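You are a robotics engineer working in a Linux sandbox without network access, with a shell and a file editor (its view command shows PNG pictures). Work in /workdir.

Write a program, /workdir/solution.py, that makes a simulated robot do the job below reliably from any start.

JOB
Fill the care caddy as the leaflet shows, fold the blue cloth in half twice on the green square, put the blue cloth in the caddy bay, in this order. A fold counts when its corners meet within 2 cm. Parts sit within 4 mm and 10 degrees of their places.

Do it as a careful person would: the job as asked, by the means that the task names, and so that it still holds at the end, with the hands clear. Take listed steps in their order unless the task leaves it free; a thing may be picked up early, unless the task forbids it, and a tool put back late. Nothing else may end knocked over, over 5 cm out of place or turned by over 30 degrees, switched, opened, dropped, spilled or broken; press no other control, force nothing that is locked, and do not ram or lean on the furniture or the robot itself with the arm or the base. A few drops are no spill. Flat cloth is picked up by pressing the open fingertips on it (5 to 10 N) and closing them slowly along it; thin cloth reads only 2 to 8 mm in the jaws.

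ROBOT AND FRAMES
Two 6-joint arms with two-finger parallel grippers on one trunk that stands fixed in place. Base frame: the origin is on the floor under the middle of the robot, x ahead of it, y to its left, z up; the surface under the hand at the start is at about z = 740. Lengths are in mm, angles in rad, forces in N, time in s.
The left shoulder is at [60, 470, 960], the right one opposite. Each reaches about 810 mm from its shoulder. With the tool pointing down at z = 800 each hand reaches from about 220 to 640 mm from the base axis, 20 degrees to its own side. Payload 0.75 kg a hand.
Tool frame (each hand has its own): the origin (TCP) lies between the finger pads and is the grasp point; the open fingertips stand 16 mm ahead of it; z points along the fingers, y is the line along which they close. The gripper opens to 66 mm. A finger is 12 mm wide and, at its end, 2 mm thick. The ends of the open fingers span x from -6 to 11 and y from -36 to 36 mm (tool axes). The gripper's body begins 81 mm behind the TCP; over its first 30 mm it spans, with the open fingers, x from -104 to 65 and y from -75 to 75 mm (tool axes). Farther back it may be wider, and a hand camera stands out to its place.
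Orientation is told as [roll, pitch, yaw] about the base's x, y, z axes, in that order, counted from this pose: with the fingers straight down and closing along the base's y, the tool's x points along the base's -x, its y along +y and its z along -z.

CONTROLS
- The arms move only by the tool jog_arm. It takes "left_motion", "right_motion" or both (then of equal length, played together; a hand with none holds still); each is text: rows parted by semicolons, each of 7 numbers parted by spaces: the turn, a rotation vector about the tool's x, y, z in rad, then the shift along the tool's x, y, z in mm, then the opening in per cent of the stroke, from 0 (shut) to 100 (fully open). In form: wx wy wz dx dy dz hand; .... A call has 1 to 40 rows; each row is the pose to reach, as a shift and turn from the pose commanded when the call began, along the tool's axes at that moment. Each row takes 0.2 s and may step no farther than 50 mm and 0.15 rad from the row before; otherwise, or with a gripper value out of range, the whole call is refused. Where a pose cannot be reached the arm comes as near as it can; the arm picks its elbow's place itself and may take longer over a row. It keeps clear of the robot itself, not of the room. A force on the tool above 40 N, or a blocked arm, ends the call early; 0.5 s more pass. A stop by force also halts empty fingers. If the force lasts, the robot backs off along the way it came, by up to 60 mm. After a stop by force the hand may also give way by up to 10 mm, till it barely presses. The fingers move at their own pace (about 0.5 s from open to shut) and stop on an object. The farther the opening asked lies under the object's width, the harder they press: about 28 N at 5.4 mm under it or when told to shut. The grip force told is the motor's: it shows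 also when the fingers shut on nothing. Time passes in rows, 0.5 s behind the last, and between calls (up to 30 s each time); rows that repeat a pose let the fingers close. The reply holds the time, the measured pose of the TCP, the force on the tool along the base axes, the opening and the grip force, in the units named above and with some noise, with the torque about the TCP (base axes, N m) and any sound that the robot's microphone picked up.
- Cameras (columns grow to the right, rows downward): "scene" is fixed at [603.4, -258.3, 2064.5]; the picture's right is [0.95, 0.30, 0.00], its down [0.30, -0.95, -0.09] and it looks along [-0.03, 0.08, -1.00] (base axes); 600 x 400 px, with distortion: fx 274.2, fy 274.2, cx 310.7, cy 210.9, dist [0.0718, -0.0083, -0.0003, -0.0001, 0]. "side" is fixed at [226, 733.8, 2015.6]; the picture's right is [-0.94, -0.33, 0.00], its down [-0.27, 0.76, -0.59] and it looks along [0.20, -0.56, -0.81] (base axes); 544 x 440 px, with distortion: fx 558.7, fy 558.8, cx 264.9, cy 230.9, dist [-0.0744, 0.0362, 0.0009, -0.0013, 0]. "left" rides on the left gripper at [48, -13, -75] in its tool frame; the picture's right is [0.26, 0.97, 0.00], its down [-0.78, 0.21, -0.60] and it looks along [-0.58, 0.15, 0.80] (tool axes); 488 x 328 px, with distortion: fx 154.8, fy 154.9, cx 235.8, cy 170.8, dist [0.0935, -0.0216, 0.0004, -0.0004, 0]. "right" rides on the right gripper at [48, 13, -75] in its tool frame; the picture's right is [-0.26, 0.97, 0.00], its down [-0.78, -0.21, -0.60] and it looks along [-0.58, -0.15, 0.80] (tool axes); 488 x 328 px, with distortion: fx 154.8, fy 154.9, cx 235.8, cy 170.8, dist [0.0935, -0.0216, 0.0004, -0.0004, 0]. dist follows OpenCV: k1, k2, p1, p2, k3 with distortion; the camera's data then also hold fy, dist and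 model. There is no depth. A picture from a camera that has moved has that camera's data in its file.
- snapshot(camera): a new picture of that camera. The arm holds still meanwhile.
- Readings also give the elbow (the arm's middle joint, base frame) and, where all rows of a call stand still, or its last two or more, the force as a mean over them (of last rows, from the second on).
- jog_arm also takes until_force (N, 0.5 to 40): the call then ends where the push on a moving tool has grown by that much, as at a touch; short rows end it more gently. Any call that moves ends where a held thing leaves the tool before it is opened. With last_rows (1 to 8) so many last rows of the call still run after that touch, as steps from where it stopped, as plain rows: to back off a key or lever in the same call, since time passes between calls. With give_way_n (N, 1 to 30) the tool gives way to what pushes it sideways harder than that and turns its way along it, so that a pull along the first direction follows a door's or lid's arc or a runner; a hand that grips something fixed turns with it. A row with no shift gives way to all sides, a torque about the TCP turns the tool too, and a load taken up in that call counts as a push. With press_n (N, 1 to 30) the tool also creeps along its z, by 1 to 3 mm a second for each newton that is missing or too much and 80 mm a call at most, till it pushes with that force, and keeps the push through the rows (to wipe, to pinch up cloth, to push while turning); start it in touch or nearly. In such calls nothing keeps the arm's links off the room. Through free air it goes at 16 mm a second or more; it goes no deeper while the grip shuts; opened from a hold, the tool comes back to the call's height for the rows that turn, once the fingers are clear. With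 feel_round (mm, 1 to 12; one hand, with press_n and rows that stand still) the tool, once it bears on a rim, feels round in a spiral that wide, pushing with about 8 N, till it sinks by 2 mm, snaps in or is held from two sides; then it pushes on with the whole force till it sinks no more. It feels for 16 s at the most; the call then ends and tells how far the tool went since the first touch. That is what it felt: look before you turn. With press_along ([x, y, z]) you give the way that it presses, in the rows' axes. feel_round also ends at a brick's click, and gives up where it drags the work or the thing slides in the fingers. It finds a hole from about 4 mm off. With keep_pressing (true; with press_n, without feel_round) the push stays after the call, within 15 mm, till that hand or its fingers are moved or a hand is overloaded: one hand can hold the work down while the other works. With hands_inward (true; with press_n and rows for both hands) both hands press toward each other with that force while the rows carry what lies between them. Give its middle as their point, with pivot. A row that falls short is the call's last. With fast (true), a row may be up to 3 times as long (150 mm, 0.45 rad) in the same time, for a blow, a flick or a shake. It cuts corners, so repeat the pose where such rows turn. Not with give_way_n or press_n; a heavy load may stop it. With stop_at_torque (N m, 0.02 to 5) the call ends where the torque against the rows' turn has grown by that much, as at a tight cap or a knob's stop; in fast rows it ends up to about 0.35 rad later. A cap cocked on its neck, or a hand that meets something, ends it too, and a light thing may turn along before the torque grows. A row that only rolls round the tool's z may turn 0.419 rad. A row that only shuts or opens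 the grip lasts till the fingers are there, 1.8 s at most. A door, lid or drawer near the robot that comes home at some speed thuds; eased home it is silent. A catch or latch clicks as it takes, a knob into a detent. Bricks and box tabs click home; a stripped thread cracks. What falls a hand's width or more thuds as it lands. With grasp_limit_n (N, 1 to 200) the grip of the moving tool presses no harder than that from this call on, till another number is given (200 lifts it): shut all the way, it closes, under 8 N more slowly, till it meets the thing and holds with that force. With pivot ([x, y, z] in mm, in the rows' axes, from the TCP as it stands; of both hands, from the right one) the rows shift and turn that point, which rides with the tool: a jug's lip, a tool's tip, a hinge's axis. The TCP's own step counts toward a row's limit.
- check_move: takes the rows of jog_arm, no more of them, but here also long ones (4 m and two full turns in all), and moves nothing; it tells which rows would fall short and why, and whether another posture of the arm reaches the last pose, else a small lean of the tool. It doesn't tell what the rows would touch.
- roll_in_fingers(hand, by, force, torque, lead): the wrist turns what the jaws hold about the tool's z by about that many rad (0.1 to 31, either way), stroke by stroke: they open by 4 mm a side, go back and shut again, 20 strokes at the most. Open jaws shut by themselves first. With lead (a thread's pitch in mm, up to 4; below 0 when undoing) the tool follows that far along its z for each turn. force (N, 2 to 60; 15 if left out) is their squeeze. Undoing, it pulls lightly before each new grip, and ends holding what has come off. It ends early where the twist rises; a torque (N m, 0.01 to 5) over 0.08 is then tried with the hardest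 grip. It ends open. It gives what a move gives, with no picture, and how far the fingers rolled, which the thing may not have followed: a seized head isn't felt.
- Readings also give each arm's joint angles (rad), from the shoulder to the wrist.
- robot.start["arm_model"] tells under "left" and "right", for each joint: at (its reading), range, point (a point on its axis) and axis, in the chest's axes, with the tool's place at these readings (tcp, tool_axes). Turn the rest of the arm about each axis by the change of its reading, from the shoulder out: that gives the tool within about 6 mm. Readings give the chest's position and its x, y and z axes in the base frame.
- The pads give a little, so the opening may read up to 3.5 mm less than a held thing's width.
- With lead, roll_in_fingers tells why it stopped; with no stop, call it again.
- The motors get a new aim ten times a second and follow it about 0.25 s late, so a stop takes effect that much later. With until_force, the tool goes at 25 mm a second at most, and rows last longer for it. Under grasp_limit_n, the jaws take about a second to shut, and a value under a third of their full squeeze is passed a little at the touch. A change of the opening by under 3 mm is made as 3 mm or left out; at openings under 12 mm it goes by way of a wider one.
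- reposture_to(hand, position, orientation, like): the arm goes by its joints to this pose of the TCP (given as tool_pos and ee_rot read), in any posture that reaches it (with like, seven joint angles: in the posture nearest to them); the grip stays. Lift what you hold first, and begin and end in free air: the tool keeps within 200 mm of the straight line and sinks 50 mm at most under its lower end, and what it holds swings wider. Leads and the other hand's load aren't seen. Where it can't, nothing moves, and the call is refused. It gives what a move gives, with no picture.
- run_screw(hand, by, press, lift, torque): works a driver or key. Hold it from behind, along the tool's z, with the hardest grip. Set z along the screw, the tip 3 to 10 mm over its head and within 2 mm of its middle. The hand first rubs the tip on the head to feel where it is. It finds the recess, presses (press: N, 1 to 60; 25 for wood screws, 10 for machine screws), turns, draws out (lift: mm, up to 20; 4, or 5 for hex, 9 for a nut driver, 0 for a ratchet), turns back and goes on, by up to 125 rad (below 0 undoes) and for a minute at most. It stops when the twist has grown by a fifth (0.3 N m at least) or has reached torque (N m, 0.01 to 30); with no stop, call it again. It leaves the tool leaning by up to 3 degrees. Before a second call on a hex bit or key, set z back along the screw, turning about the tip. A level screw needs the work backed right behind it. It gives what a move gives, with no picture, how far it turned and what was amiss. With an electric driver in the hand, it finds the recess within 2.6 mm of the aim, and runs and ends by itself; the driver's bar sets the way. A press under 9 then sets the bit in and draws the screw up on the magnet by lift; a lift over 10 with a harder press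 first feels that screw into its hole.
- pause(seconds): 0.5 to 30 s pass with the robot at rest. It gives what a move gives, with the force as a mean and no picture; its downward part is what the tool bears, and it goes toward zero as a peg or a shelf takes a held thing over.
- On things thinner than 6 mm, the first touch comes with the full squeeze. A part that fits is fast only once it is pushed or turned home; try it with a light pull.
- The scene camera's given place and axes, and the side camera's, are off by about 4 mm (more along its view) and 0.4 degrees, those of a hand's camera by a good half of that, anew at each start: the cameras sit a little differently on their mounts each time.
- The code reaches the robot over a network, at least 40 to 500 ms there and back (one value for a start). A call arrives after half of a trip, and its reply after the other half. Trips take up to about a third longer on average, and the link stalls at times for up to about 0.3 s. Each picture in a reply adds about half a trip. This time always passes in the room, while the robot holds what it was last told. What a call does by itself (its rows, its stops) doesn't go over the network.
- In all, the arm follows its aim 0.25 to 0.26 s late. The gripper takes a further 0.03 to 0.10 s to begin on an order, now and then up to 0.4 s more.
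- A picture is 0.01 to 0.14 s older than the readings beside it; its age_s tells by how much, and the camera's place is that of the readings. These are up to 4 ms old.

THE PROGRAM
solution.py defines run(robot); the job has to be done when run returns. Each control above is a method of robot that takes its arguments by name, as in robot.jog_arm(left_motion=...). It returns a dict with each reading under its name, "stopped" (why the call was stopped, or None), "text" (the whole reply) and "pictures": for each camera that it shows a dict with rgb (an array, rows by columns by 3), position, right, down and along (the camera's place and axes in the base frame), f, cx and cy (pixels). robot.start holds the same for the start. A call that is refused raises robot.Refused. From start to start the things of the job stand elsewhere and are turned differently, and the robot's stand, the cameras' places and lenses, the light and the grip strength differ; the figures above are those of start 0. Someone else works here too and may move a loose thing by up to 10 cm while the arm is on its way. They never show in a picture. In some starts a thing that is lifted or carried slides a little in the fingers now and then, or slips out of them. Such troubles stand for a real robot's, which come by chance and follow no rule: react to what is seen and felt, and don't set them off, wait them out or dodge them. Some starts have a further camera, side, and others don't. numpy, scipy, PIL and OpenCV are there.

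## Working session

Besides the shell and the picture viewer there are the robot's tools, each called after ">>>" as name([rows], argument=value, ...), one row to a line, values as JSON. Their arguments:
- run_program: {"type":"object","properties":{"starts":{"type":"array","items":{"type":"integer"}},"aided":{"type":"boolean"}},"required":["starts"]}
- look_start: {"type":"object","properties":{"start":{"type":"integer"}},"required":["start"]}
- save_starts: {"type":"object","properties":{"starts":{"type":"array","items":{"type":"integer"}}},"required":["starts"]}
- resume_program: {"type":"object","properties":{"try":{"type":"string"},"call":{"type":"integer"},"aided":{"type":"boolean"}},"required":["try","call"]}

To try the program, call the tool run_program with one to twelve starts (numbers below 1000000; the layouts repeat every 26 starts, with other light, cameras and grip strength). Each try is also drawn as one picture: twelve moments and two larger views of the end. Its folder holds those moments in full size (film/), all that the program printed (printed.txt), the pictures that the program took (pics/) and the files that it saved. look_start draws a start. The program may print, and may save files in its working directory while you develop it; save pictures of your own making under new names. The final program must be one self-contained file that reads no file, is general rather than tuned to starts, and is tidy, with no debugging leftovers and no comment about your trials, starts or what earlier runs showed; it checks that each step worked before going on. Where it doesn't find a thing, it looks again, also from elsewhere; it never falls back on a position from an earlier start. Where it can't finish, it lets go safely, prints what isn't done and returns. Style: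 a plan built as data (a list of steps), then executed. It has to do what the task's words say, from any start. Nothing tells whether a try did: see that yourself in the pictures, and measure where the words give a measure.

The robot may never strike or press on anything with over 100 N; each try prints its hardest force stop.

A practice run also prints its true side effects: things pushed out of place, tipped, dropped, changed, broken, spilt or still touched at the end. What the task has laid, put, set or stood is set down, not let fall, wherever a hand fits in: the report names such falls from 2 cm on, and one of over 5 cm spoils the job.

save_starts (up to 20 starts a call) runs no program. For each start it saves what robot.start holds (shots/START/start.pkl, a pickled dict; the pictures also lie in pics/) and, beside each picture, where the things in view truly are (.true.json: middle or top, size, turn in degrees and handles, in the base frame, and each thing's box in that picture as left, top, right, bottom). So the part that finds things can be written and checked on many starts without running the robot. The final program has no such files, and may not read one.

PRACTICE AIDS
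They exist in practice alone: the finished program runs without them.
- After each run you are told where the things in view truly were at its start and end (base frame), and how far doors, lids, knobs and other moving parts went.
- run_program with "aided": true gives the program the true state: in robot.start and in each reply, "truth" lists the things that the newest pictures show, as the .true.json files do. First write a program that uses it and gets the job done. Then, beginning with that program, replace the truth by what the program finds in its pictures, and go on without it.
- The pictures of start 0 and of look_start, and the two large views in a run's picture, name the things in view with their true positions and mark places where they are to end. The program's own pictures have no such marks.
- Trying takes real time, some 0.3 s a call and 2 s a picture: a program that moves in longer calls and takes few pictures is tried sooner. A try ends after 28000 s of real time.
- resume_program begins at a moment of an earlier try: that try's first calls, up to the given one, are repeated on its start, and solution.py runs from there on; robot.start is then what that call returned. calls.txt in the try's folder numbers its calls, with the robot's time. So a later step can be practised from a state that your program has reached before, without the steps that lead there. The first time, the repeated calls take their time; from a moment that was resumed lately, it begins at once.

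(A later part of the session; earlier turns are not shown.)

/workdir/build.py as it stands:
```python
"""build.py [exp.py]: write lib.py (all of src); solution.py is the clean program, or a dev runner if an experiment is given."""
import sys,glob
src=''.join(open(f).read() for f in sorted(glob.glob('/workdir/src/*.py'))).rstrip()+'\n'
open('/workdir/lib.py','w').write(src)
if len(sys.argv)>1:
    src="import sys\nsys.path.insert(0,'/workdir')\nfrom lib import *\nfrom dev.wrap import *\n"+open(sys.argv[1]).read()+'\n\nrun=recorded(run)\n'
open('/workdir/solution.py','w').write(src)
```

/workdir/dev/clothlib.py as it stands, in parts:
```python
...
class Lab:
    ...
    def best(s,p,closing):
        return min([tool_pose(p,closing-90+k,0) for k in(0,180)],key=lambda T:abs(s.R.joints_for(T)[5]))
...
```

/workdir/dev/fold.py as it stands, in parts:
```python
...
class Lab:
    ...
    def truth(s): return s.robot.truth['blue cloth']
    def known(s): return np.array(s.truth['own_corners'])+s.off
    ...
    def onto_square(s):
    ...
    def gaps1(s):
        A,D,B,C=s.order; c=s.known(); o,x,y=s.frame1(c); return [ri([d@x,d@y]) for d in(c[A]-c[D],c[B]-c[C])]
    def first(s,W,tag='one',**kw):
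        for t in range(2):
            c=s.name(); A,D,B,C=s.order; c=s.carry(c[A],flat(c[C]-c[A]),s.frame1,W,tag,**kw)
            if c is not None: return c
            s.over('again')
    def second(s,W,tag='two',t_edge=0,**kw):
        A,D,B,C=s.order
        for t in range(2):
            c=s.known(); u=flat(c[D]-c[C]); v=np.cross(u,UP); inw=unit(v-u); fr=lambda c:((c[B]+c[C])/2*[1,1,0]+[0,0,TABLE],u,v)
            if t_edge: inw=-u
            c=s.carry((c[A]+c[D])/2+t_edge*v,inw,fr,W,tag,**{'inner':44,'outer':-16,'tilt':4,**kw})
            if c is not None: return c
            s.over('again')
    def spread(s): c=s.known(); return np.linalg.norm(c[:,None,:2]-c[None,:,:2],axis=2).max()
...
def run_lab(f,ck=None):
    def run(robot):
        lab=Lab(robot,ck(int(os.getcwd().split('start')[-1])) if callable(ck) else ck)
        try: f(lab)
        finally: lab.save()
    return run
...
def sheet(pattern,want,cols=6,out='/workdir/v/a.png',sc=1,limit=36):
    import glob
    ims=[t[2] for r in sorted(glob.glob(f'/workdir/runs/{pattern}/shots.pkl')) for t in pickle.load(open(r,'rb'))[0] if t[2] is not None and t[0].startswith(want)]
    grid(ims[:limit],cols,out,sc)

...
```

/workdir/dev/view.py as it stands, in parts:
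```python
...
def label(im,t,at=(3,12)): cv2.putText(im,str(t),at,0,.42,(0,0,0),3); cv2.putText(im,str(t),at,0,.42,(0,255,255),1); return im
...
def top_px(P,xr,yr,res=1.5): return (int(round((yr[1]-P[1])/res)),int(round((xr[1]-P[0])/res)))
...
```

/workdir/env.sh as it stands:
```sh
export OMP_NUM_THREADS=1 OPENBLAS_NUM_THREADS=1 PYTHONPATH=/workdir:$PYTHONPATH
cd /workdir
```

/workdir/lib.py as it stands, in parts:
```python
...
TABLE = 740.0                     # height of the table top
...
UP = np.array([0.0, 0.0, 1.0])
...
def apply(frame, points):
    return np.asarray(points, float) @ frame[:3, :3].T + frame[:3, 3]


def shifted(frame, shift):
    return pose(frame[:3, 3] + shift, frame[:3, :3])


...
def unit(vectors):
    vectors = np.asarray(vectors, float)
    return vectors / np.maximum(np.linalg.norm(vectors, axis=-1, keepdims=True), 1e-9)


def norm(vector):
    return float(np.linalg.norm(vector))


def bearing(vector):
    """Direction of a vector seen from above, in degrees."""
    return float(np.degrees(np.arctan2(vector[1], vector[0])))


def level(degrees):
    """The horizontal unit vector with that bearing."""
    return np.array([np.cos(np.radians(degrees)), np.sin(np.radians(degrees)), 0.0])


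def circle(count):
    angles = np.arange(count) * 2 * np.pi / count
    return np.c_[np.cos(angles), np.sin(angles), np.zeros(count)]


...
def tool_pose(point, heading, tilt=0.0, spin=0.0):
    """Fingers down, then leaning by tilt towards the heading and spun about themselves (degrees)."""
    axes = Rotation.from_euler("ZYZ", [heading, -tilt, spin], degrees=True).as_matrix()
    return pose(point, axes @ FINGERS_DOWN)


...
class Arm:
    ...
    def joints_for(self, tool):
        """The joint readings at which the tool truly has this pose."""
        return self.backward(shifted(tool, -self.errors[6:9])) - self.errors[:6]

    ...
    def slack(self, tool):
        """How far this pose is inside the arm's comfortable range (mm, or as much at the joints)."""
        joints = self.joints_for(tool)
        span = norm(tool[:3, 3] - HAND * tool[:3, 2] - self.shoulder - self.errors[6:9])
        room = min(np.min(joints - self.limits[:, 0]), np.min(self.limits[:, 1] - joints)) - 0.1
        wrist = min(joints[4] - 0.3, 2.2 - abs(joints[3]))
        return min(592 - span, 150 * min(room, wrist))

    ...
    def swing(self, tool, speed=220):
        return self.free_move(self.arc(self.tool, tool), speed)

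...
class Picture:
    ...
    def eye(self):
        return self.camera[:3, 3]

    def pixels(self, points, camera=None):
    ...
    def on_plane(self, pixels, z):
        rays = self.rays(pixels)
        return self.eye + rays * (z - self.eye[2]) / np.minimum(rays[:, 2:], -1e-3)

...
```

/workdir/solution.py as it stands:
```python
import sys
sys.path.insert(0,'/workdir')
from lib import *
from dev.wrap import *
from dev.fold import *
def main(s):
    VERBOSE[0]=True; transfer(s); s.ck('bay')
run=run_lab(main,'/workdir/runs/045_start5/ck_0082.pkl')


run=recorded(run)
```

```bash
cd /workdir; . ./env.sh; cat > exp/fold4.py <<'E'
from dev.fold import *
W1=np.c_[[[137,-31,50],[-30,-28,84],[-8,38,122],[-4,120,24],[133,21,169],[43,108,67],[13,124,17]],[205,195,170,140,150,140,130],[0]*6+[15]].tolist()
W2=[[210,60,90,145,0],[130,110,100,165,0],[50,100,80,195,0],[35,50,60,215,0],[24,24,22,225,15]]
def main(s):
    s.onto_square(); s.ck('flat')
    s.first(W1,'one',speed=151); s.ck('one'); g=s.gaps1(); print('ONE',s.order[0],g,s.truth['top_z']-TABLE)
    if np.linalg.norm(g,axis=1).max()>35: return
    s.second(W2); s.ck('two'); print('TWO',s.w,'%.0f'%s.spread(),s.truth['top_z']-TABLE,s.truth['lies_open'])
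run=run_lab(main)
E
python build.py exp/fold4.py; tail -n 3 v/8a.txt
```

```text
it 50 best 30.1 median 47.6 sigma 0.30 t 709
[[137, -31, 50], [-30, -28, 84], [-8, 38, 122], [-4, 120, 24], [133, 21, 169], [43, 108, 67], [13, 124, 17]] 151
3/2/4 3/2/2 10/3/9 13/52/33 7/4/7 3/13/11 1/1/2 17/161/92 5/7/22 1/11/10 2/1/2 4/150/91 3/4/4 7/6/6 3/2/3 5/57/46 2/7/9 6/6/6 6/12/12 2/57/44 10/16/15 4/5/4 0/1/1 2/103/71
```

>>> run_program(starts=[1,5,7,8,18,19,24,27,31,44], aided=true)

```text
start 1: the program ran to its end; ended at 206 s after 76 calls; force stops 0; side effects: none; picture: runs/048_start1/film.png
truly, at the start (base frame, mm): grease tub middle [318.0, 280.0, 764.0], turned 23.0 degrees; oil bottle middle [314.0, 113.0, 785.0], turned -151.0 degrees; red nozzle brush middle [277.0, -146.0, 793.0], turned -61.0 degrees; yellow nozzle brush middle [325.0, -76.0, 793.0], turned -124.0 degrees; purple nozzle brush middle [327.0, 33.0, 793.0], turned -76.0 degrees; grease tub lid middle [275.0, 195.0, 746.0], turned 81.0 degrees; oil bottle cap middle [294.0, -17.0, 749.0], turned 88.0 degrees; blue cloth middle [452.0, -188.0, 741.0], its own corners [[265.0, -106.0, 741.0], [363.0, -365.0, 741.0], [630.0, -271.0, 741.0], [529.0, -8.0, 743.0]], 100% lying open; green square top [527.0, -515.0, 740.0], turned 90.0 degrees; caddy bay top [462.0, 100.0, 744.0], turned 90.0 degrees; care caddy middle [462.0, 155.0, 750.0], turned -90.0 degrees
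truly, at the end (base frame, mm): grease tub middle [318.0, 280.0, 764.0], turned 23.0 degrees; oil bottle middle [314.0, 113.0, 785.0], turned -151.0 degrees; red nozzle brush middle [277.0, -146.0, 793.0], turned -61.0 degrees; yellow nozzle brush middle [325.0, -76.0, 793.0], turned -124.0 degrees; purple nozzle brush middle [327.0, 33.0, 793.0], turned -76.0 degrees; grease tub lid middle [275.0, 195.0, 746.0], turned 81.0 degrees; oil bottle cap middle [294.0, -17.0, 749.0], turned 88.0 degrees; blue cloth middle [358.0, -527.0, 749.0], its own corners [[288.0, -576.0, 763.0], [315.0, -596.0, 741.0], [286.0, -591.0, 741.0], [297.0, -584.0, 784.0]], 28% lying open; green square top [527.0, -515.0, 740.0], turned 90.0 degrees; caddy bay top [462.0, 100.0, 744.0], turned 90.0 degrees; seal tin middle [422.0, 717.0, 750.0], turned -78.0 degrees; care caddy middle [462.0, 155.0, 750.0], turned -90.0 degrees; fuse carton middle [512.0, 713.0, 750.0], turned -96.0 degrees; white spares box right front ear middle [430.0, 820.0, 741.0], turned to -0.0 degrees (shut 90.0, open 0.0)
truly, parts that move: white spares box right front ear turns from 90 (shut) to 0 (open) degrees: -0 at the start, -0 to -0 on the way, -0 at the end
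calibrated on 17 pictures; 86% of the left camera's edges fit, 75% of the right camera's edges fit
ONE 3 [[28, -2], [-29, 12]] 41.0
TWO 2.4 34 44.0 0.28
calls 76 wall 259 cpu 7

start 5: the program ran to its end; ended at 199 s after 76 calls; force stops 0; side effects: none; picture: runs/048_start5/film.png
truly, at the start (base frame, mm): grease tub middle [310.0, 216.0, 764.0], turned 100.0 degrees; oil bottle middle [394.0, -87.0, 785.0], turned 147.0 degrees; red nozzle brush middle [308.0, -87.0, 793.0], turned -75.0 degrees; yellow nozzle brush middle [391.0, -194.0, 793.0], turned -64.0 degrees; purple nozzle brush middle [361.0, 33.0, 793.0], turned -57.0 degrees; grease tub lid middle [294.0, 75.0, 746.0], turned 90.0 degrees; oil bottle cap middle [338.0, -228.0, 749.0], turned 133.0 degrees; blue cloth middle [576.0, -182.0, 741.0], its own corners [[425.0, -46.0, 751.0], [438.0, -324.0, 741.0], [720.0, -314.0, 741.0], [704.0, -33.0, 743.0]], 100% lying open; green square top [577.0, -565.0, 740.0], turned 90.0 degrees; caddy bay top [512.0, 50.0, 744.0], turned 90.0 degrees; care caddy middle [512.0, 105.0, 750.0], turned -90.0 degrees
truly, at the end (base frame, mm): grease tub middle [310.0, 216.0, 764.0], turned 100.0 degrees; oil bottle middle [394.0, -87.0, 785.0], turned 147.0 degrees; red nozzle brush middle [308.0, -87.0, 793.0], turned -75.0 degrees; yellow nozzle brush middle [391.0, -194.0, 793.0], turned -64.0 degrees; purple nozzle brush middle [361.0, 33.0, 793.0], turned -57.0 degrees; grease tub lid middle [294.0, 75.0, 746.0], turned 90.0 degrees; oil bottle cap middle [338.0, -228.0, 749.0], turned 133.0 degrees; blue cloth middle [366.0, -529.0, 746.0], its own corners [[298.0, -572.0, 746.0], [316.0, -592.0, 741.0], [288.0, -584.0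, 741.0], [292.0, -580.0, 762.0]], 30% lying open; green square top [577.0, -565.0, 740.0], turned 90.0 degrees; caddy bay top [512.0, 50.0, 744.0], turned 90.0 degrees; seal tin middle [472.0, 667.0, 750.0], turned -78.0 degrees; fuse carton middle [562.0, 663.0, 750.0], turned -96.0 degrees; white spares box right front ear middle [480.0, 770.0, 741.0], turned to -0.0 degrees (shut 90.0, open 0.0); care caddy middle [512.0, 105.0, 750.0], turned -90.0 degrees; filter cartridge middle [652.0, 668.0, 750.0], turned -90.0 degrees
truly, parts that move: white spares box right front ear turns from 90 (shut) to 0 (open) degrees: -0 at the start, -0 to -0 on the way, -0 at the end
calibrated on 17 pictures; 89% of the left camera's edges fit, 66% of the right camera's edges fit
ONE 3 [[19, 1], [-28, 11]] 35.0
TWO 4.2 29 26.0 0.3
calls 76 wall 270 cpu 8

start 7: the program ran to its end; ended at 164 s after 63 calls; force stops 0; side effects: none; picture: runs/048_start7/film.png
truly, at the start (base frame, mm): grease tub middle [356.0, 228.0, 764.0], turned 39.0 degrees; oil bottle middle [407.0, 60.0, 785.0], turned 23.0 degrees; red nozzle brush middle [392.0, -102.0, 793.0], turned -92.0 degrees; yellow nozzle brush middle [427.0, -226.0, 793.0], turned -94.0 degrees; purple nozzle brush middle [388.0, -36.0, 793.0], turned -79.0 degrees; grease tub lid middle [385.0, 130.0, 746.0], turned -162.0 degrees; oil bottle cap middle [409.0, -152.0, 749.0], turned 113.0 degrees; blue cloth middle [618.0, -195.0, 741.0], its own corners [[468.0, -53.0, 741.0], [476.0, -334.0, 741.0], [759.0, -332.0, 741.0], [752.0, -51.0, 743.0]], 100% lying open; green square top [627.0, -565.0, 740.0], turned 90.0 degrees; caddy bay top [562.0, 50.0, 744.0], turned 90.0 degrees;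 care caddy middle [562.0, 105.0, 750.0], turned -90.0 degrees
truly, at the end (base frame, mm): grease tub middle [356.0, 228.0, 764.0], turned 39.0 degrees; oil bottle middle [407.0, 60.0, 785.0], turned 23.0 degrees; red nozzle brush middle [392.0, -102.0, 793.0], turned -92.0 degrees; yellow nozzle brush middle [427.0, -226.0, 793.0], turned -94.0 degrees; purple nozzle brush middle [388.0, -36.0, 793.0], turned -79.0 degrees; grease tub lid middle [385.0, 130.0, 746.0], turned -162.0 degrees; oil bottle cap middle [409.0, -152.0, 749.0], turned 113.0 degrees; blue cloth middle [428.0, -440.0, 744.0], its own corners [[377.0, -294.0, 741.0], [358.0, -575.0, 741.0], [401.0, -569.0, 746.0], [405.0, -318.0, 766.0]], 47% lying open; green square top [627.0, -565.0, 740.0], turned 90.0 degrees; caddy bay top [562.0, 50.0, 744.0], turned 90.0 degrees; seal tin middle [522.0, 667.0, 750.0], turned -78.0 degrees; fuse carton middle [612.0, 663.0, 750.0], turned -96.0 degrees
truly, parts that move: white spares box right front ear turns from 90 (shut) to 0 (open) degrees: -0 at the start, -0 to -0 on the way, -0 at the end
calibrated on 17 pictures; 88% of the left camera's edges fit, 77% of the right camera's edges fit
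ONE 3 [[30, -22], [42, 9]] 34.0
calls 63 wall 184 cpu 7

start 8: the program ran to its end; ended at 212 s after 76 calls; force stops 0; side effects: none; picture: runs/048_start8/film.png
truly, at the start (base frame, mm): grease tub middle [379.0, 282.0, 764.0], turned 115.0 degrees; oil bottle middle [372.0, -158.0, 785.0], turned 141.0 degrees; red nozzle brush middle [346.0, 0.0, 793.0], turned -84.0 degrees; yellow nozzle brush middle [412.0, -78.0, 793.0], turned -108.0 degrees; purple nozzle brush middle [459.0, -55.0, 793.0], turned -61.0 degrees; grease tub lid middle [375.0, 120.0, 746.0], turned 73.0 degrees; oil bottle cap middle [383.0, 200.0, 749.0], turned 123.0 degrees; blue cloth middle [621.0, -150.0, 741.0], its own corners [[481.0, 2.0, 741.0], [470.0, -280.0, 741.0], [753.0, -295.0, 741.0], [764.0, -15.0, 743.0]], 100% lying open; green square top [627.0, -515.0, 740.0], turned 90.0 degrees; caddy bay top [562.0, 100.0, 744.0], turned 90.0 degrees; care caddy middle [562.0, 155.0, 750.0], turned -90.0 degrees
truly, at the end (base frame, mm): grease tub middle [379.0, 282.0, 764.0], turned 115.0 degrees; oil bottle middle [372.0, -158.0, 785.0], turned 141.0 degrees; red nozzle brush middle [346.0, 0.0, 793.0], turned -84.0 degrees; yellow nozzle brush middle [412.0, -78.0, 793.0], turned -108.0 degrees; purple nozzle brush middle [459.0, -55.0, 793.0], turned -61.0 degrees; grease tub lid middle [375.0, 120.0, 746.0], turned 73.0 degrees; oil bottle cap middle [383.0, 200.0, 749.0], turned 123.0 degrees; blue cloth middle [421.0, -533.0, 752.0], its own corners [[368.0, -589.0, 752.0], [354.0, -583.0, 741.0], [350.0, -599.0, 741.0], [355.0, -575.0, 757.0]], 27% lying open; green square top [627.0, -515.0, 740.0], turned 90.0 degrees; caddy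 bay top [562.0, 100.0, 744.0], turned 90.0 degrees; seal tin middle [522.0, 718.0, 750.0], turned -78.0 degrees; care caddy middle [562.0, 155.0, 750.0], turned -90.0 degrees; fuse carton middle [612.0, 713.0, 750.0], turned -96.0 degrees
calibrated on 17 pictures; 78% of the left camera's edges fit, 84% of the right camera's edges fit
ONE 3 [[1, -18], [-2, -15]] 26.0
TWO 2.1 25 51.0 0.27
calls 76 wall 248 cpu 8

start 18: the program ran to its end; ended at 210 s after 78 calls; force stops 0; side effects: none; picture: runs/048_start18/film.png
truly, at the start (base frame, mm): grease tub middle [316.0, 222.0, 764.0], turned -99.0 degrees; oil bottle middle [379.0, -41.0, 785.0], turned 152.0 degrees; red nozzle brush middle [286.0, -123.0, 793.0], turned -121.0 degrees; yellow nozzle brush middle [343.0, -230.0, 793.0], turned -63.0 degrees; purple nozzle brush middle [282.0, -62.0, 793.0], turned -103.0 degrees; grease tub lid middle [363.0, 36.0, 746.0], turned 99.0 degrees; oil bottle cap middle [374.0, 186.0, 749.0], turned 131.0 degrees; blue cloth middle [495.0, -223.0, 741.0], its own corners [[364.0, -64.0, 741.0], [336.0, -344.0, 741.0], [618.0, -376.0, 741.0], [645.0, -97.0, 743.0]], 100% lying open; green square top [577.0, -565.0, 740.0], turned 90.0 degrees; caddy bay top [512.0, 50.0, 744.0], turned 90.0 degrees; care caddy middle [512.0, 105.0, 750.0], turned -90.0 degrees
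truly, at the end (base frame, mm): grease tub middle [316.0, 222.0, 764.0], turned -99.0 degrees; oil bottle middle [379.0, -41.0, 785.0], turned 152.0 degrees; red nozzle brush middle [286.0, -123.0, 793.0], turned -121.0 degrees; yellow nozzle brush middle [343.0, -230.0, 793.0], turned -63.0 degrees; purple nozzle brush middle [282.0, -62.0, 793.0], turned -103.0 degrees; grease tub lid middle [363.0, 36.0, 746.0], turned 99.0 degrees; oil bottle cap middle [374.0, 186.0, 749.0], turned 131.0 degrees; blue cloth middle [372.0, -523.0, 749.0], its own corners [[302.0, -436.0, 741.0], [308.0, -593.0, 741.0], [303.0, -608.0, 742.0], [316.0, -590.0, 765.0]], 36% lying open; green square top [577.0, -565.0, 740.0], turned 90.0 degrees; caddy bay top [512.0, 50.0, 744.0], turned 90.0 degrees; seal tin middle [472.0, 667.0, 750.0], turned -78.0 degrees; fuse carton middle [562.0, 663.0, 750.0], turned -96.0 degrees; white spares box right front ear middle [480.0, 770.0, 741.0], turned to -0.0 degrees (shut 90.0, open 0.0); care caddy middle [512.0, 105.0, 750.0], turned -90.0 degrees; filter cartridge middle [652.0, 668.0, 750.0], turned -90.0 degrees
truly, parts that move: white spares box right front ear turns from 90 (shut) to 0 (open) degrees: -0 at the start, -0 to -0 on the way, -0 at the end
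calibrated on 17 pictures; 86% of the left camera's edges fit, 72% of the right camera's edges fit
ONE 3 [[-19, -23], [-3, -15]] 17.0
TWO 2.0 172 48.0 0.36
calls 78 wall 273 cpu 8

start 19: the program ran to its end; ended at 154 s after 57 calls; force stops 0; side effects: none; picture: runs/048_start19/film.png
truly, at the start (base frame, mm): grease tub middle [412.0, 183.0, 764.0], turned -90.0 degrees; oil bottle middle [428.0, -117.0, 785.0], turned -178.0 degrees; red nozzle brush middle [384.0, -166.0, 793.0], turned -93.0 degrees; yellow nozzle brush middle [333.0, -296.0, 793.0], turned -54.0 degrees; purple nozzle brush middle [458.0, -160.0, 793.0], turned -97.0 degrees; grease tub lid middle [377.0, -13.0, 746.0], turned -131.0 degrees; oil bottle cap middle [388.0, -297.0, 749.0], turned -44.0 degrees; blue cloth middle [571.0, -283.0, 741.0], its own corners [[485.0, -97.0, 741.0], [387.0, -355.0, 741.0], [649.0, -462.0, 741.0], [748.0, -199.0, 743.0]], 100% lying open; green square top [627.0, -615.0, 740.0], turned 90.0 degrees; caddy bay top [562.0, 0.0, 744.0], turned 90.0 degrees; care caddy middle [562.0, 55.0, 750.0], turned -90.0 degrees
truly, at the end (base frame, mm): grease tub middle [412.0, 183.0, 764.0], turned -90.0 degrees; oil bottle middle [428.0, -117.0, 785.0], turned -178.0 degrees; red nozzle brush middle [384.0, -166.0, 793.0], turned -93.0 degrees; yellow nozzle brush middle [333.0, -296.0, 793.0], turned -54.0 degrees; purple nozzle brush middle [458.0, -160.0, 793.0], turned -97.0 degrees; grease tub lid middle [377.0, -13.0, 746.0], turned -131.0 degrees; oil bottle cap middle [379.0, -302.0, 749.0], turned -147.0 degrees; blue cloth middle [509.0, -505.0, 741.0], its own corners [[385.0, -341.0, 741.0], [357.0, -621.0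, 741.0], [639.0, -649.0, 741.0], [603.0, -427.0, 741.0]], 91% lying open; green square top [627.0, -615.0, 740.0], turned 90.0 degrees; caddy bay top [562.0, 0.0, 744.0], turned 90.0 degrees; seal tin middle [522.0, 617.0, 750.0], turned -78.0 degrees; fuse carton middle [612.0, 613.0, 750.0], turned -96.0 degrees; white spares box right front ear middle [530.0, 720.0, 741.0], turned to -0.0 degrees (shut 90.0, open 0.0); white spares box right side middle [622.0, 720.0, 741.0], turned to -0.0 degrees (shut 90.0, open 0.0)
truly, parts that move: white spares box right front ear turns from 90 (shut) to 0 (open) degrees: -0 at the start, -0 to -0 on the way, -0 at the end; white spares box right side turns from 90 (shut) to 0 (open) degrees: -0 at the start, -0 to -0 on the way, -0 at the end
calibrated on 17 pictures; 86% of the left camera's edges fit, 86% of the right camera's edges fit
Traceback (most recent call last):
  File "/workdir/dev/wrap.py", line 35, in g
  File "/workdir/dev/fold.py", line 123, in run
  File "solution.py", line 10, in main
  File "/workdir/dev/fold.py", line 90, in first
  File "/workdir/dev/fold.py", line 66, in carry
  File "/workdir/dev/fold.py", line 55, in go
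  File "/workdir/lib.py", line 275, in trace
  File "/workdir/lib.py", line 254, in follow
  File "/workdir/lib.py", line 213, in jog
  File "/workdir/dev/wrap.py", line 10, in call
Refused: row 1 steps farther than a row can; nothing moved
calls 56 wall 151 cpu 7

start 24: the program ran to its end; ended at 205 s after 74 calls; force stops 0; side effects: none; picture: runs/048_start24/film.png
truly, at the start (base frame, mm): grease tub middle [373.0, 199.0, 764.0], turned 75.0 degrees; oil bottle middle [365.0, 24.0, 785.0], turned -178.0 degrees; red nozzle brush middle [331.0, -69.0, 793.0], turned -57.0 degrees; yellow nozzle brush middle [345.0, -159.0, 793.0], turned -97.0 degrees; purple nozzle brush middle [284.0, -88.0, 793.0], turned -58.0 degrees; grease tub lid middle [318.0, 100.0, 746.0], turned 104.0 degrees; oil bottle cap middle [329.0, -208.0, 749.0], turned 140.0 degrees; blue cloth middle [506.0, -219.0, 741.0], its own corners [[357.0, -76.0, 741.0], [363.0, -357.0, 741.0], [646.0, -356.0, 741.0], [641.0, -76.0, 743.0]], 100% lying open; green square top [577.0, -565.0, 740.0], turned 90.0 degrees; caddy bay top [512.0, 50.0, 744.0], turned 90.0 degrees; care caddy middle [512.0, 105.0, 750.0], turned -90.0 degrees; caddy leaflet middle [747.0, 32.0, 873.0], turned -91.0 degrees
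truly, at the end (base frame, mm): grease tub middle [373.0, 199.0, 764.0], turned 75.0 degrees; oil bottle middle [365.0, 24.0, 785.0], turned -178.0 degrees; red nozzle brush middle [331.0, -69.0, 793.0], turned -57.0 degrees; yellow nozzle brush middle [345.0, -159.0, 793.0], turned -97.0 degrees; purple nozzle brush middle [284.0, -88.0, 793.0], turned -58.0 degrees; grease tub lid middle [318.0, 100.0, 746.0], turned 104.0 degrees; oil bottle cap middle [329.0, -205.0, 749.0], turned 98.0 degrees; blue cloth middle [377.0, -533.0, 752.0], its own corners [[343.0, -582.0, 763.0], [325.0, -603.0, 741.0], [317.0, -599.0, 742.0], [349.0, -583.0, 770.0]], 27% lying open; green square top [577.0, -565.0, 740.0], turned 90.0 degrees; caddy bay top [512.0, 50.0, 744.0], turned 90.0 degrees; seal tin middle [472.0, 667.0, 750.0], turned -78.0 degrees; fuse carton middle [562.0, 663.0, 750.0], turned -96.0 degrees; care caddy middle [512.0, 105.0, 750.0], turned -90.0 degrees
truly, parts that move: white spares box right front ear turns from 90 (shut) to 0 (open) degrees: -0 at the start, -0 to -0 on the way, -0 at the end
calibrated on 17 pictures; 90% of the left camera's edges fit, 73% of the right camera's edges fit
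ONE 3 [[10, -2], [-8, 5]] 19.0
TWO 3.8 36 64.0 0.27
calls 74 wall 272 cpu 8

start 27: the program ran to its end; ended at 220 s after 79 calls; force stops 0; side effects: none; picture: runs/048_start27/film.png
truly, at the start (base frame, mm): grease tub middle [318.0, 280.0, 764.0], turned 23.0 degrees; oil bottle middle [314.0, 113.0, 785.0], turned -151.0 degrees; red nozzle brush middle [277.0, -146.0, 793.0], turned -61.0 degrees; yellow nozzle brush middle [325.0, -76.0, 793.0], turned -124.0 degrees; purple nozzle brush middle [327.0, 33.0, 793.0], turned -76.0 degrees; grease tub lid middle [275.0, 195.0, 746.0], turned 81.0 degrees; oil bottle cap middle [294.0, -17.0, 749.0], turned 88.0 degrees; blue cloth middle [452.0, -188.0, 741.0], its own corners [[265.0, -106.0, 741.0], [363.0, -365.0, 741.0], [630.0, -271.0, 741.0], [529.0, -8.0, 743.0]], 100% lying open; green square top [527.0, -515.0, 740.0], turned 90.0 degrees; caddy bay top [462.0, 100.0, 744.0], turned 90.0 degrees; care caddy middle [462.0, 155.0, 750.0], turned -90.0 degrees
truly, at the end (base frame, mm): grease tub middle [318.0, 280.0, 764.0], turned 23.0 degrees; oil bottle middle [314.0, 113.0, 785.0], turned -151.0 degrees; red nozzle brush middle [277.0, -146.0, 793.0], turned -61.0 degrees; yellow nozzle brush middle [325.0, -76.0, 793.0], turned -124.0 degrees; purple nozzle brush middle [327.0, 33.0, 793.0], turned -76.0 degrees; grease tub lid middle [275.0, 195.0, 746.0], turned 81.0 degrees; oil bottle cap middle [294.0, -17.0, 749.0], turned 88.0 degrees; blue cloth middle [352.0, -476.0, 747.0], its own corners [[291.0, -336.0, 741.0], [310.0, -617.0, 741.0], [275.0, -606.0, 741.0], [308.0, -335.0, 742.0]], 52% lying open; green square top [527.0, -515.0, 740.0], turned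 90.0 degrees; caddy bay top [462.0, 100.0, 744.0], turned 90.0 degrees; care caddy middle [462.0, 155.0, 750.0], turned -90.0 degrees; fuse carton middle [512.0, 713.0, 750.0], turned -96.0 degrees; filter cartridge middle [602.0, 718.0, 750.0], turned -90.0 degrees
truly, parts that move: white spares box right front ear turns from 90 (shut) to 0 (open) degrees: -0 at the start, -0 to -0 on the way, -0 at the end
calibrated on 17 pictures; 89% of the left camera's edges fit, 85% of the right camera's edges fit
ONE 3 [[17, 0], [-34, 13]] 45.0
calls 79 wall 250 cpu 8

start 31: the program ran to its end; ended at 209 s after 76 calls; force stops 0; side effects: none; picture: runs/048_start31/film.png
truly, at the start (base frame, mm): grease tub middle [310.0, 216.0, 764.0], turned 100.0 degrees; oil bottle middle [394.0, -87.0, 785.0], turned 147.0 degrees; red nozzle brush middle [308.0, -87.0, 793.0], turned -75.0 degrees; yellow nozzle brush middle [391.0, -194.0, 793.0], turned -64.0 degrees; purple nozzle brush middle [361.0, 33.0, 793.0], turned -57.0 degrees; grease tub lid middle [294.0, 75.0, 746.0], turned 90.0 degrees; oil bottle cap middle [338.0, -228.0, 749.0], turned 133.0 degrees; blue cloth middle [576.0, -182.0, 741.0], its own corners [[425.0, -46.0, 751.0], [438.0, -324.0, 741.0], [720.0, -314.0, 741.0], [704.0, -33.0, 743.0]], 100% lying open; green square top [577.0, -565.0, 740.0], turned 90.0 degrees; caddy bay top [512.0, 50.0, 744.0], turned 90.0 degrees; care caddy middle [512.0, 105.0, 750.0], turned -90.0 degrees
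truly, at the end (base frame, mm): grease tub middle [310.0, 216.0, 764.0], turned 100.0 degrees; oil bottle middle [394.0, -87.0, 785.0], turned 147.0 degrees; red nozzle brush middle [308.0, -87.0, 793.0], turned -75.0 degrees; yellow nozzle brush middle [391.0, -194.0, 793.0], turned -64.0 degrees; purple nozzle brush middle [361.0, 33.0, 793.0], turned -57.0 degrees; grease tub lid middle [294.0, 75.0, 746.0], turned 90.0 degrees; oil bottle cap middle [338.0, -228.0, 749.0], turned 133.0 degrees; blue cloth middle [378.0, -527.0, 746.0], its own corners [[314.0, -586.0, 746.0], [314.0, -579.0, 741.0], [310.0, -587.0, 742.0], [308.0, -580.0, 754.0]], 28% lying open; green square top [577.0, -565.0, 740.0], turned 90.0 degrees; caddy bay top [512.0, 50.0, 744.0], turned 90.0 degrees; seal tin middle [472.0, 667.0, 750.0], turned -78.0 degrees; fuse carton middle [562.0, 663.0, 750.0], turned -96.0 degrees; care caddy middle [512.0, 105.0, 750.0], turned -90.0 degrees
truly, parts that move: white spares box right front ear turns from 90 (shut) to 0 (open) degrees: -0 at the start, -0 to -0 on the way, -0 at the end
calibrated on 17 pictures; 88% of the left camera's edges fit, 69% of the right camera's edges fit
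ONE 3 [[3, -11], [-4, -7]] 27.0
TWO 3.1 9 23.0 0.28
calls 76 wall 288 cpu 8

start 44: the program ran to its end; ended at 214 s after 76 calls; force stops 0; side effects: none; picture: runs/048_start44/film.png
truly, at the start (base frame, mm): grease tub middle [316.0, 222.0, 764.0], turned -99.0 degrees; oil bottle middle [379.0, -41.0, 785.0], turned 152.0 degrees; red nozzle brush middle [286.0, -123.0, 793.0], turned -121.0 degrees; yellow nozzle brush middle [343.0, -230.0, 793.0], turned -63.0 degrees; purple nozzle brush middle [282.0, -62.0, 793.0], turned -103.0 degrees; grease tub lid middle [363.0, 36.0, 746.0], turned 99.0 degrees; oil bottle cap middle [374.0, 186.0, 749.0], turned 131.0 degrees; blue cloth middle [495.0, -223.0, 741.0], its own corners [[364.0, -64.0, 741.0], [336.0, -344.0, 741.0], [618.0, -376.0, 741.0], [645.0, -97.0, 743.0]], 100% lying open; green square top [577.0, -565.0, 740.0], turned 90.0 degrees; caddy bay top [512.0, 50.0, 744.0], turned 90.0 degrees; care caddy middle [512.0, 105.0, 750.0], turned -90.0 degrees
truly, at the end (base frame, mm): grease tub middle [316.0, 222.0, 764.0], turned -99.0 degrees; oil bottle middle [379.0, -41.0, 785.0], turned 152.0 degrees; red nozzle brush middle [286.0, -123.0, 793.0], turned -121.0 degrees; yellow nozzle brush middle [343.0, -230.0, 793.0], turned -63.0 degrees; purple nozzle brush middle [282.0, -62.0, 793.0], turned -103.0 degrees; grease tub lid middle [363.0, 36.0, 746.0], turned 99.0 degrees; oil bottle cap middle [374.0, 186.0, 749.0], turned 131.0 degrees; blue cloth middle [360.0, -532.0, 751.0], its own corners [[293.0, -569.0, 747.0], [313.0, -600.0, 741.0], [285.0, -591.0, 741.0], [293.0, -579.0, 766.0]], 28% lying open; green square top [577.0, -565.0, 740.0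], turned 90.0 degrees; caddy bay top [512.0, 50.0, 744.0], turned 90.0 degrees; seal tin middle [472.0, 667.0, 750.0], turned -78.0 degrees; fuse carton middle [562.0, 663.0, 750.0], turned -96.0 degrees; care caddy middle [512.0, 105.0, 750.0], turned -90.0 degrees; filter cartridge middle [652.0, 668.0, 750.0], turned -90.0 degrees
truly, parts that move: white spares box right front ear turns from 90 (shut) to 0 (open) degrees: -0 at the start, -0 to -0 on the way, -0 at the end
calibrated on 17 pictures; 88% of the left camera's edges fit, 73% of the right camera's edges fit
ONE 3 [[22, 1], [-27, 12]] 38.0
TWO 2.8 37 39.0 0.28
calls 76 wall 277 cpu 8
```

```bash
cd /workdir; . ./env.sh; for s in 1 5 7 8 18 24 27 31 44; do echo "== $s"; grep -v -e checkpoint -e calibrated -e calls runs/048_start$s/full.txt | cut -c1-170; done; python -c "
from dev.fold import *
sheet('048_*',('one','two'),6)"; tail -n 3 v/8a.txt; tail -n 3 v/8b.txt
```

```text
== 1
   one in 32 w 1.8 1.8 slack 26 high [[48, 114, 84], [13, 154, 1], [-28, -110, 1], [0, -126, 1]]
    tip [27, 137, 19] held [[30, 144, 33], [7, 159, 1], [-28, -110, 1], [1, -123, 1]]
    end [[35, 156, 2], [7, 159, 1], [-28, -110, 1], [1, -123, 1]] top 41.0
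ONE 3 [[28, -2], [-29, 12]] 41.0
   two in 45 w 2.4 2.1 slack 28 high [[35, 44, 91], [50, 30, 86], [10, -10, 1], [3, 18, 1]]
    tip [31, 27, 29] held [[28, 19, 50], [45, 10, 47], [10, -10, 1], [3, 18, 1]]
    end [[16, 1, 44], [25, -7, 23], [10, -10, 1], [3, 18, 1]] top 44.0
TWO 2.4 34 44.0 0.28
== 5
   one in 34 w 1.9 1.9 slack 28 high [[53, 118, 86], [12, 152, 1], [-32, -114, 1], [-5, -128, 1]]
    tip [26, 135, 17] held [[35, 147, 32], [9, 156, 1], [-33, -113, 1], [-6, -126, 1]]
    end [[28, 156, 2], [9, 156, 1], [-33, -113, 1], [-6, -126, 1]] top 35.0
ONE 3 [[19, 1], [-28, 11]] 35.0
   two in 45 w 4.2 3.4 slack 20 high [[34, 55, 69], [41, 41, 81], [6, -13, 1], [-1, 16, 1]]
    tip [27, 24, 29] held [[22, 29, 30], [31, 16, 41], [6, -13, 1], [-1, 16, 1]]
    end [[10, -9, 22], [18, -4, 6], [6, -13, 1], [-1, 16, 1]] top 26.0
TWO 4.2 29 26.0 0.3
== 7
   [49] None ['right hand out of reach, approached as far as the arm can: row 4 (row 4: joint 2 at its end (1 is at the shoulder); short by 10.0 mm and 0.0 rad)']
   one in 41 w 2.5 2.5 slack -6 high [[40, 107, 69], [5, 159, 1], [27, -123, 5], [-9, -122, 1]]
    tip [18, 143, 17] held [[15, 139, 19], [-4, 169, 1], [32, -104, 8], [-10, -112, 1]]
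    end [[26, 147, 26], [-3, 170, 1], [32, -104, 6], [-10, -112, 1]] top 34.0
ONE 3 [[30, -22], [42, 9]] 34.0
== 8
   [51] None ['right hand out of reach, approached as far as the arm can: row 5 (row 5: joint 2 at its end (1 is at the shoulder); short by 8.0 mm and 0.0 rad)']
   [54] None ['right hand out of reach, approached as far as the arm can: row 8 (row 8: joint 2 at its end (1 is at the shoulder); short by 0.0 mm and 0.0 rad)']
   one in 35 w 1.9 1.8 slack -1 high [[40, 104, 77], [7, 155, 1], [-8, -143, 1], [-6, -124, 1]]
    tip [20, 138, 17] held [[16, 137, 26], [6, 166, 1], [-14, -129, 1], [-11, -114, 1]]
    end [[7, 148, 3], [6, 166, 1], [-13, -129, 1], [-11, -114, 1]] top 26.0
ONE 3 [[1, -18], [-2, -15]] 26.0
   two in 46 w 2.1 2.0 slack 30 high [[39, 44, 70], [32, 55, 74], [-12, -3, 1], [4, -1, 1]]
    tip [22, 22, 32] held [[24, 18, 34], [15, 26, 39], [-12, -4, 1], [4, -2, 1]]
    end [[12, -1, 17], [0, 14, 12], [-12, -4, 1], [4, -1, 1]] top 51.0
TWO 2.1 25 51.0 0.27
== 18
   one in 34 w 2.0 1.5 slack 27 high [[45, 104, 75], [11, 149, 1], [5, -151, 1], [4, -132, 1]]
    tip [24, 133, 17] held [[21, 131, 25], [18, 155, 1], [-3, -138, 2], [1, -125, 1]]
    end [[-1, 134, 1], [19, 155, 1], [-3, -139, 2], [1, -125, 1]] top 17.0
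ONE 3 [[-19, -23], [-3, -15]] 17.0
   two in 45 w 2.0 1.8 slack 22 high [[35, 48, 66], [164, -19, 1], [-7, -11, 2], [8, -6, 1]]
    tip [25, 15, 30] held [[25, 13, 29], [165, -20, 1], [-7, -11, 2], [8, -6, 1]]
    end [[12, 1, 25], [165, -20, 1], [-7, -11, 2], [8, -6, 1]] top 48.0
TWO 2.0 172 48.0 0.36
== 24
   one in 31 w 1.9 1.9 slack 28 high [[41, 104, 76], [11, 153, 1], [-3, -120, 2], [4, -127, 1]]
    tip [25, 138, 17] held [[16, 136, 26], [-2, 155, 1], [-1, -121, 2], [7, -127, 1]]
    end [[8, 152, 3], [-2, 155, 1], [-1, -121, 2], [7, -127, 1]] top 19.0
ONE 3 [[10, -2], [-8, 5]] 19.0
   two in 46 w 3.8 2.7 slack 25 high [[37, 50, 72], [40, 45, 71], [-1, -2, 2], [-7, 6, 1]]
    tip [21, 26, 31] held [[22, 27, 35], [26, 23, 34], [-1, -2, 2], [-7, 6, 1]]
    end [[12, 30, 30], [14, 25, 23], [-2, -2, 2], [-7, 6, 1]] top 64.0
TWO 3.8 36 64.0 0.27
== 27
   one in 32 w 2.0 2.0 slack 21 high [[47, 115, 85], [15, 156, 1], [-33, -105, 1], [0, -124, 1]]
    tip [28, 139, 19] held [[31, 148, 34], [15, 160, 1], [-34, -106, 1], [-1, -121, 1]]
    end [[32, 159, 2], [15, 160, 1], [-34, -106, 1], [-1, -121, 1]] top 45.0
ONE 3 [[17, 0], [-34, 13]] 45.0
== 31
   one in 34 w 1.9 1.9 slack 28 high [[47, 109, 82], [7, 163, 1], [-8, -135, 1], [-7, -118, 1]]
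    tip [19, 145, 17] held [[20, 149, 31], [5, 172, 1], [-14, -117, 3], [-10, -110, 1]]
    end [[7, 161, 3], [5, 172, 1], [-14, -117, 3], [-10, -110, 1]] top 27.0
ONE 3 [[3, -11], [-4, -7]] 27.0
   two in 47 w 3.1 3.1 slack 20 high [[36, 46, 80], [31, 54, 67], [-5, -2, 3], [4, 2, 1]]
    tip [23, 25, 30] held [[22, 20, 41], [16, 30, 29], [-5, -2, 3], [4, 2, 1]]
    end [[2, -4, 14], [-3, 2, 6], [-5, -2, 2], [4, 2, 1]] top 23.0
TWO 3.1 9 23.0 0.28
== 44
   one in 33 w 1.8 1.8 slack 27 high [[54, 114, 85], [11, 148, 1], [-29, -120, 1], [-3, -132, 1]]
    tip [23, 131, 16] held [[29, 140, 32], [3, 153, 1], [-30, -116, 1], [-3, -129, 1]]
    end [[25, 154, 1], [3, 153, 1], [-30, -116, 1], [-3, -129, 1]] top 38.0
ONE 3 [[22, 1], [-27, 12]] 38.0
   two in 46 w 2.8 2.6 slack 23 high [[31, 55, 68], [41, 41, 68], [7, -12, 1], [-2, 17, 1]]
    tip [27, 27, 31] held [[21, 32, 31], [33, 19, 31], [7, -12, 1], [-2, 17, 1]]
    end [[19, -4, 26], [29, -4, 7], [7, -12, 1], [-2, 17, 1]] top 39.0
TWO 2.8 37 39.0 0.28
it 75 best 52.8 median 47.0 sigma 0.34 t 1098
[[130, -39, 44], [-29, -22, 84], [-11, 53, 112], [-17, 113, 22], [125, 19, 176], [39, 104, 71], [14, 121, 17]] 163
2/1/2 1/1/1 4/2/5 15/46/21 8/1/7 3/16/12 1/1/2 21/150/98 3/2/2 2/14/12 1/29/6 7/90/69 0/4/4 5/4/5 1/8/6 9/67/53 4/12/10 5/4/4 2/4/6 3/58/48 10/15/15 3/3/3 0/1/2 21/103/72
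it 75 best 70.6 median 55.7 sigma 0.32 t 1146
[[62, -37, 75], [-15, -9, 100], [-4, 58, 113], [0, 147, 26], [170, 0, 118], [43, 95, 74], [12, 122, 17]] 136
1/6/4 2/2/24 6/10/7 7/35/33 8/1/7 5/26/34 8/8/8 7/154/91 3/1/3 16/18/23 1/44/38 11/69/64 3/4/4 8/2/9 5/44/7 4/53/46 10/27/26 3/10/9 5/13/12 9/65/50 12/28/25 7/14/13 13/19/11 2/105/82
```

View /workdir/v/a.png

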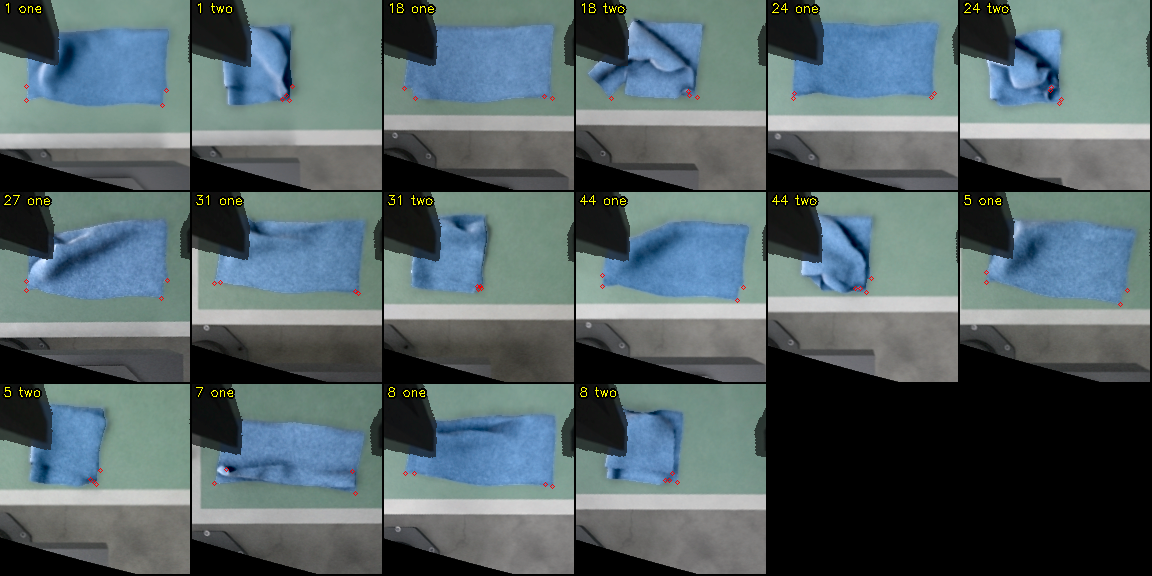

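```bash
cd /workdir; . ./env.sh; cat > exp/fold5.py <<'E'
from dev.fold import *
import glob
def close(s,q,out,tag,tilt=0,h=50,gaze=10):
    """camera over q, looking along -out"""
    R=s.R; best=None
    for spin in range(-180,180,15):
      for tl in (0,15,30):
        T=tool_pose((0,0,0),bearing(-out),tl,spin); eye=apply(T,R.mount[:3,3]); sight=unit(-out*np.tan(np.radians(tilt))-UP)
        loc=T[:3,:3].T@sight; off=np.degrees(np.arccos(loc@unit([-np.sin(np.radians(gaze)),0,np.cos(np.radians(gaze))])))
        T=shifted(T,q-sight*(TABLE+h+16+eye[2]-q[2])/-sight[2]-eye)
        if R.slack(T)>3:
            c=off+3*abs(R.joints_for(T)[5])
            if best is None or c<best[0]: best=c,T
    R.opening=66; R.swing(best[1]); c=s.now(tag); p=s.shots[-1][1]
    xr,yr=(q[0]-60,q[0]+60),(q[1]-60,q[1]+60); im=enh(top(p,xr,yr,.45,TABLE+2))
    for k,v in enumerate(c): cv2.circle(im,top_px(p.on_plane(p.pixels(v),TABLE+2)[0],xr,yr,.45),2,(0,0,255),1)
    s.shots[-1]=(tag,p,label(im,f'{s.start} {tag}'),c,s.truth['top_z'])
def main(s):
    A,D,B,C=s.order; c=s.known()
    for n,q,sg in(('A',(c[A]+c[D])/2,1),('B',(c[B]+c[C])/2,-1)):
        q=q+[10,-10*sg,0]
        close(s,q,level(180-45*sg),n+' top',0,25); close(s,q,level(180-45*sg),n+' obl',40,25)
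run=run_lab(main,lambda st:sorted(glob.glob(f'/workdir/runs/048_start{st}/ck_*'))[1])
E
python build.py exp/fold5.py; ls runs/048_start*/ck_*
```

```text
runs/048_start1/ck_0049.pkl
runs/048_start1/ck_0062.pkl
runs/048_start1/ck_0076.pkl
runs/048_start18/ck_0048.pkl
runs/048_start18/ck_0064.pkl
runs/048_start18/ck_0078.pkl
runs/048_start19/ck_0047.pkl
runs/048_start24/ck_0048.pkl
runs/048_start24/ck_0062.pkl
runs/048_start24/ck_0074.pkl
runs/048_start27/ck_0066.pkl
runs/048_start27/ck_0079.pkl
runs/048_start31/ck_0048.pkl
runs/048_start31/ck_0062.pkl
runs/048_start31/ck_0076.pkl
runs/048_start44/ck_0048.pkl
runs/048_start44/ck_0063.pkl
runs/048_start44/ck_0076.pkl
runs/048_start5/ck_0048.pkl
runs/048_start5/ck_0061.pkl
runs/048_start5/ck_0076.pkl
runs/048_start7/ck_0047.pkl
runs/048_start7/ck_0063.pkl
runs/048_start8/ck_0049.pkl
runs/048_start8/ck_0064.pkl
runs/048_start8/ck_0076.pkl
```

>>> resume_program(try="048_start7", call=63, aided=true)

```text
start 7: the program ran to its end; ended at 187 s after 8 calls; force stops 0; side effects: none; picture: runs/049_start7/film.png
truly, at the start (base frame, mm): grease tub middle [356.0, 228.0, 764.0], turned 39.0 degrees; oil bottle middle [407.0, 60.0, 785.0], turned 23.0 degrees; red nozzle brush middle [392.0, -102.0, 793.0], turned -92.0 degrees; yellow nozzle brush middle [427.0, -226.0, 793.0], turned -94.0 degrees; purple nozzle brush middle [388.0, -36.0, 793.0], turned -79.0 degrees; grease tub lid middle [385.0, 130.0, 746.0], turned -162.0 degrees; oil bottle cap middle [409.0, -152.0, 749.0], turned 113.0 degrees; blue cloth middle [618.0, -195.0, 741.0], its own corners [[468.0, -53.0, 741.0], [476.0, -334.0, 741.0], [759.0, -332.0, 741.0], [752.0, -51.0, 743.0]], 100% lying open; green square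 top [627.0, -565.0, 740.0], turned 90.0 degrees; caddy bay top [562.0, 50.0, 744.0], turned 90.0 degrees; care caddy middle [562.0, 105.0, 750.0], turned -90.0 degrees
truly, at the end (base frame, mm): grease tub middle [356.0, 228.0, 764.0], turned 39.0 degrees; oil bottle middle [407.0, 60.0, 785.0], turned 23.0 degrees; red nozzle brush middle [392.0, -102.0, 793.0], turned -92.0 degrees; yellow nozzle brush middle [427.0, -226.0, 793.0], turned -94.0 degrees; purple nozzle brush middle [388.0, -36.0, 793.0], turned -79.0 degrees; grease tub lid middle [385.0, 130.0, 746.0], turned -162.0 degrees; oil bottle cap middle [409.0, -152.0, 749.0], turned 113.0 degrees; blue cloth middle [428.0, -440.0, 744.0], its own corners [[377.0, -294.0, 741.0], [358.0, -575.0, 741.0], [401.0, -569.0, 746.0], [405.0, -318.0, 766.0]], 47% lying open; green square top [627.0, -565.0, 740.0], turned 90.0 degrees; caddy bay top [562.0, 50.0, 744.0], turned 90.0 degrees; seal tin middle [522.0, 667.0, 750.0], turned -78.0 degrees; fuse carton middle [612.0, 663.0, 750.0], turned -96.0 degrees
calls 8 wall 22 cpu 1
```

>>> resume_program(try="048_start24", call=62, aided=true)

```text
start 24: the program ran to its end; ended at 200 s after 8 calls; force stops 0; side effects: none; picture: runs/050_start24/film.png
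truly, at the start (base frame, mm): grease tub middle [373.0, 199.0, 764.0], turned 75.0 degrees; oil bottle middle [365.0, 24.0, 785.0], turned -178.0 degrees; red nozzle brush middle [331.0, -69.0, 793.0], turned -57.0 degrees; yellow nozzle brush middle [345.0, -159.0, 793.0], turned -97.0 degrees; purple nozzle brush middle [284.0, -88.0, 793.0], turned -58.0 degrees; grease tub lid middle [318.0, 100.0, 746.0], turned 104.0 degrees; oil bottle cap middle [329.0, -208.0, 749.0], turned 140.0 degrees; blue cloth middle [506.0, -219.0, 741.0], its own corners [[357.0, -76.0, 741.0], [363.0, -357.0, 741.0], [646.0, -356.0, 741.0], [641.0, -76.0, 743.0]], 100% lying open; green square top [577.0, -565.0, 740.0], turned 90.0 degrees; caddy bay top [512.0, 50.0, 744.0], turned 90.0 degrees; care caddy middle [512.0, 105.0, 750.0], turned -90.0 degrees; caddy leaflet middle [747.0, 32.0, 873.0], turned -91.0 degrees
truly, at the end (base frame, mm): grease tub middle [373.0, 199.0, 764.0], turned 75.0 degrees; oil bottle middle [365.0, 24.0, 785.0], turned -178.0 degrees; red nozzle brush middle [331.0, -69.0, 793.0], turned -57.0 degrees; yellow nozzle brush middle [345.0, -159.0, 793.0], turned -97.0 degrees; purple nozzle brush middle [284.0, -88.0, 793.0], turned -58.0 degrees; grease tub lid middle [318.0, 100.0, 746.0], turned 104.0 degrees; oil bottle cap middle [329.0, -205.0, 749.0], turned 98.0 degrees; blue cloth middle [386.0, -459.0, 743.0], its own corners [[313.0, -318.0, 741.0], [323.0, -599.0, 741.0], [315.0, -594.0, 742.0], [323.0, -320.0, 743.0]], 53% lying open; green square top [577.0, -565.0, 740.0], turned 90.0 degrees; caddy bay top [512.0, 50.0, 744.0], turned 90.0 degrees; seal tin middle [472.0, 667.0, 750.0], turned -78.0 degrees; fuse carton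 middle [562.0, 663.0, 750.0], turned -96.0 degrees; white spares box right front ear middle [480.0, 770.0, 741.0], turned to -0.0 degrees (shut 90.0, open 0.0); care caddy middle [512.0, 105.0, 750.0], turned -90.0 degrees
truly, parts that move: white spares box right front ear turns from 90 (shut) to 0 (open) degrees: -0 at the start, -0 to -0 on the way, -0 at the end
calls 8 wall 20 cpu 1
```

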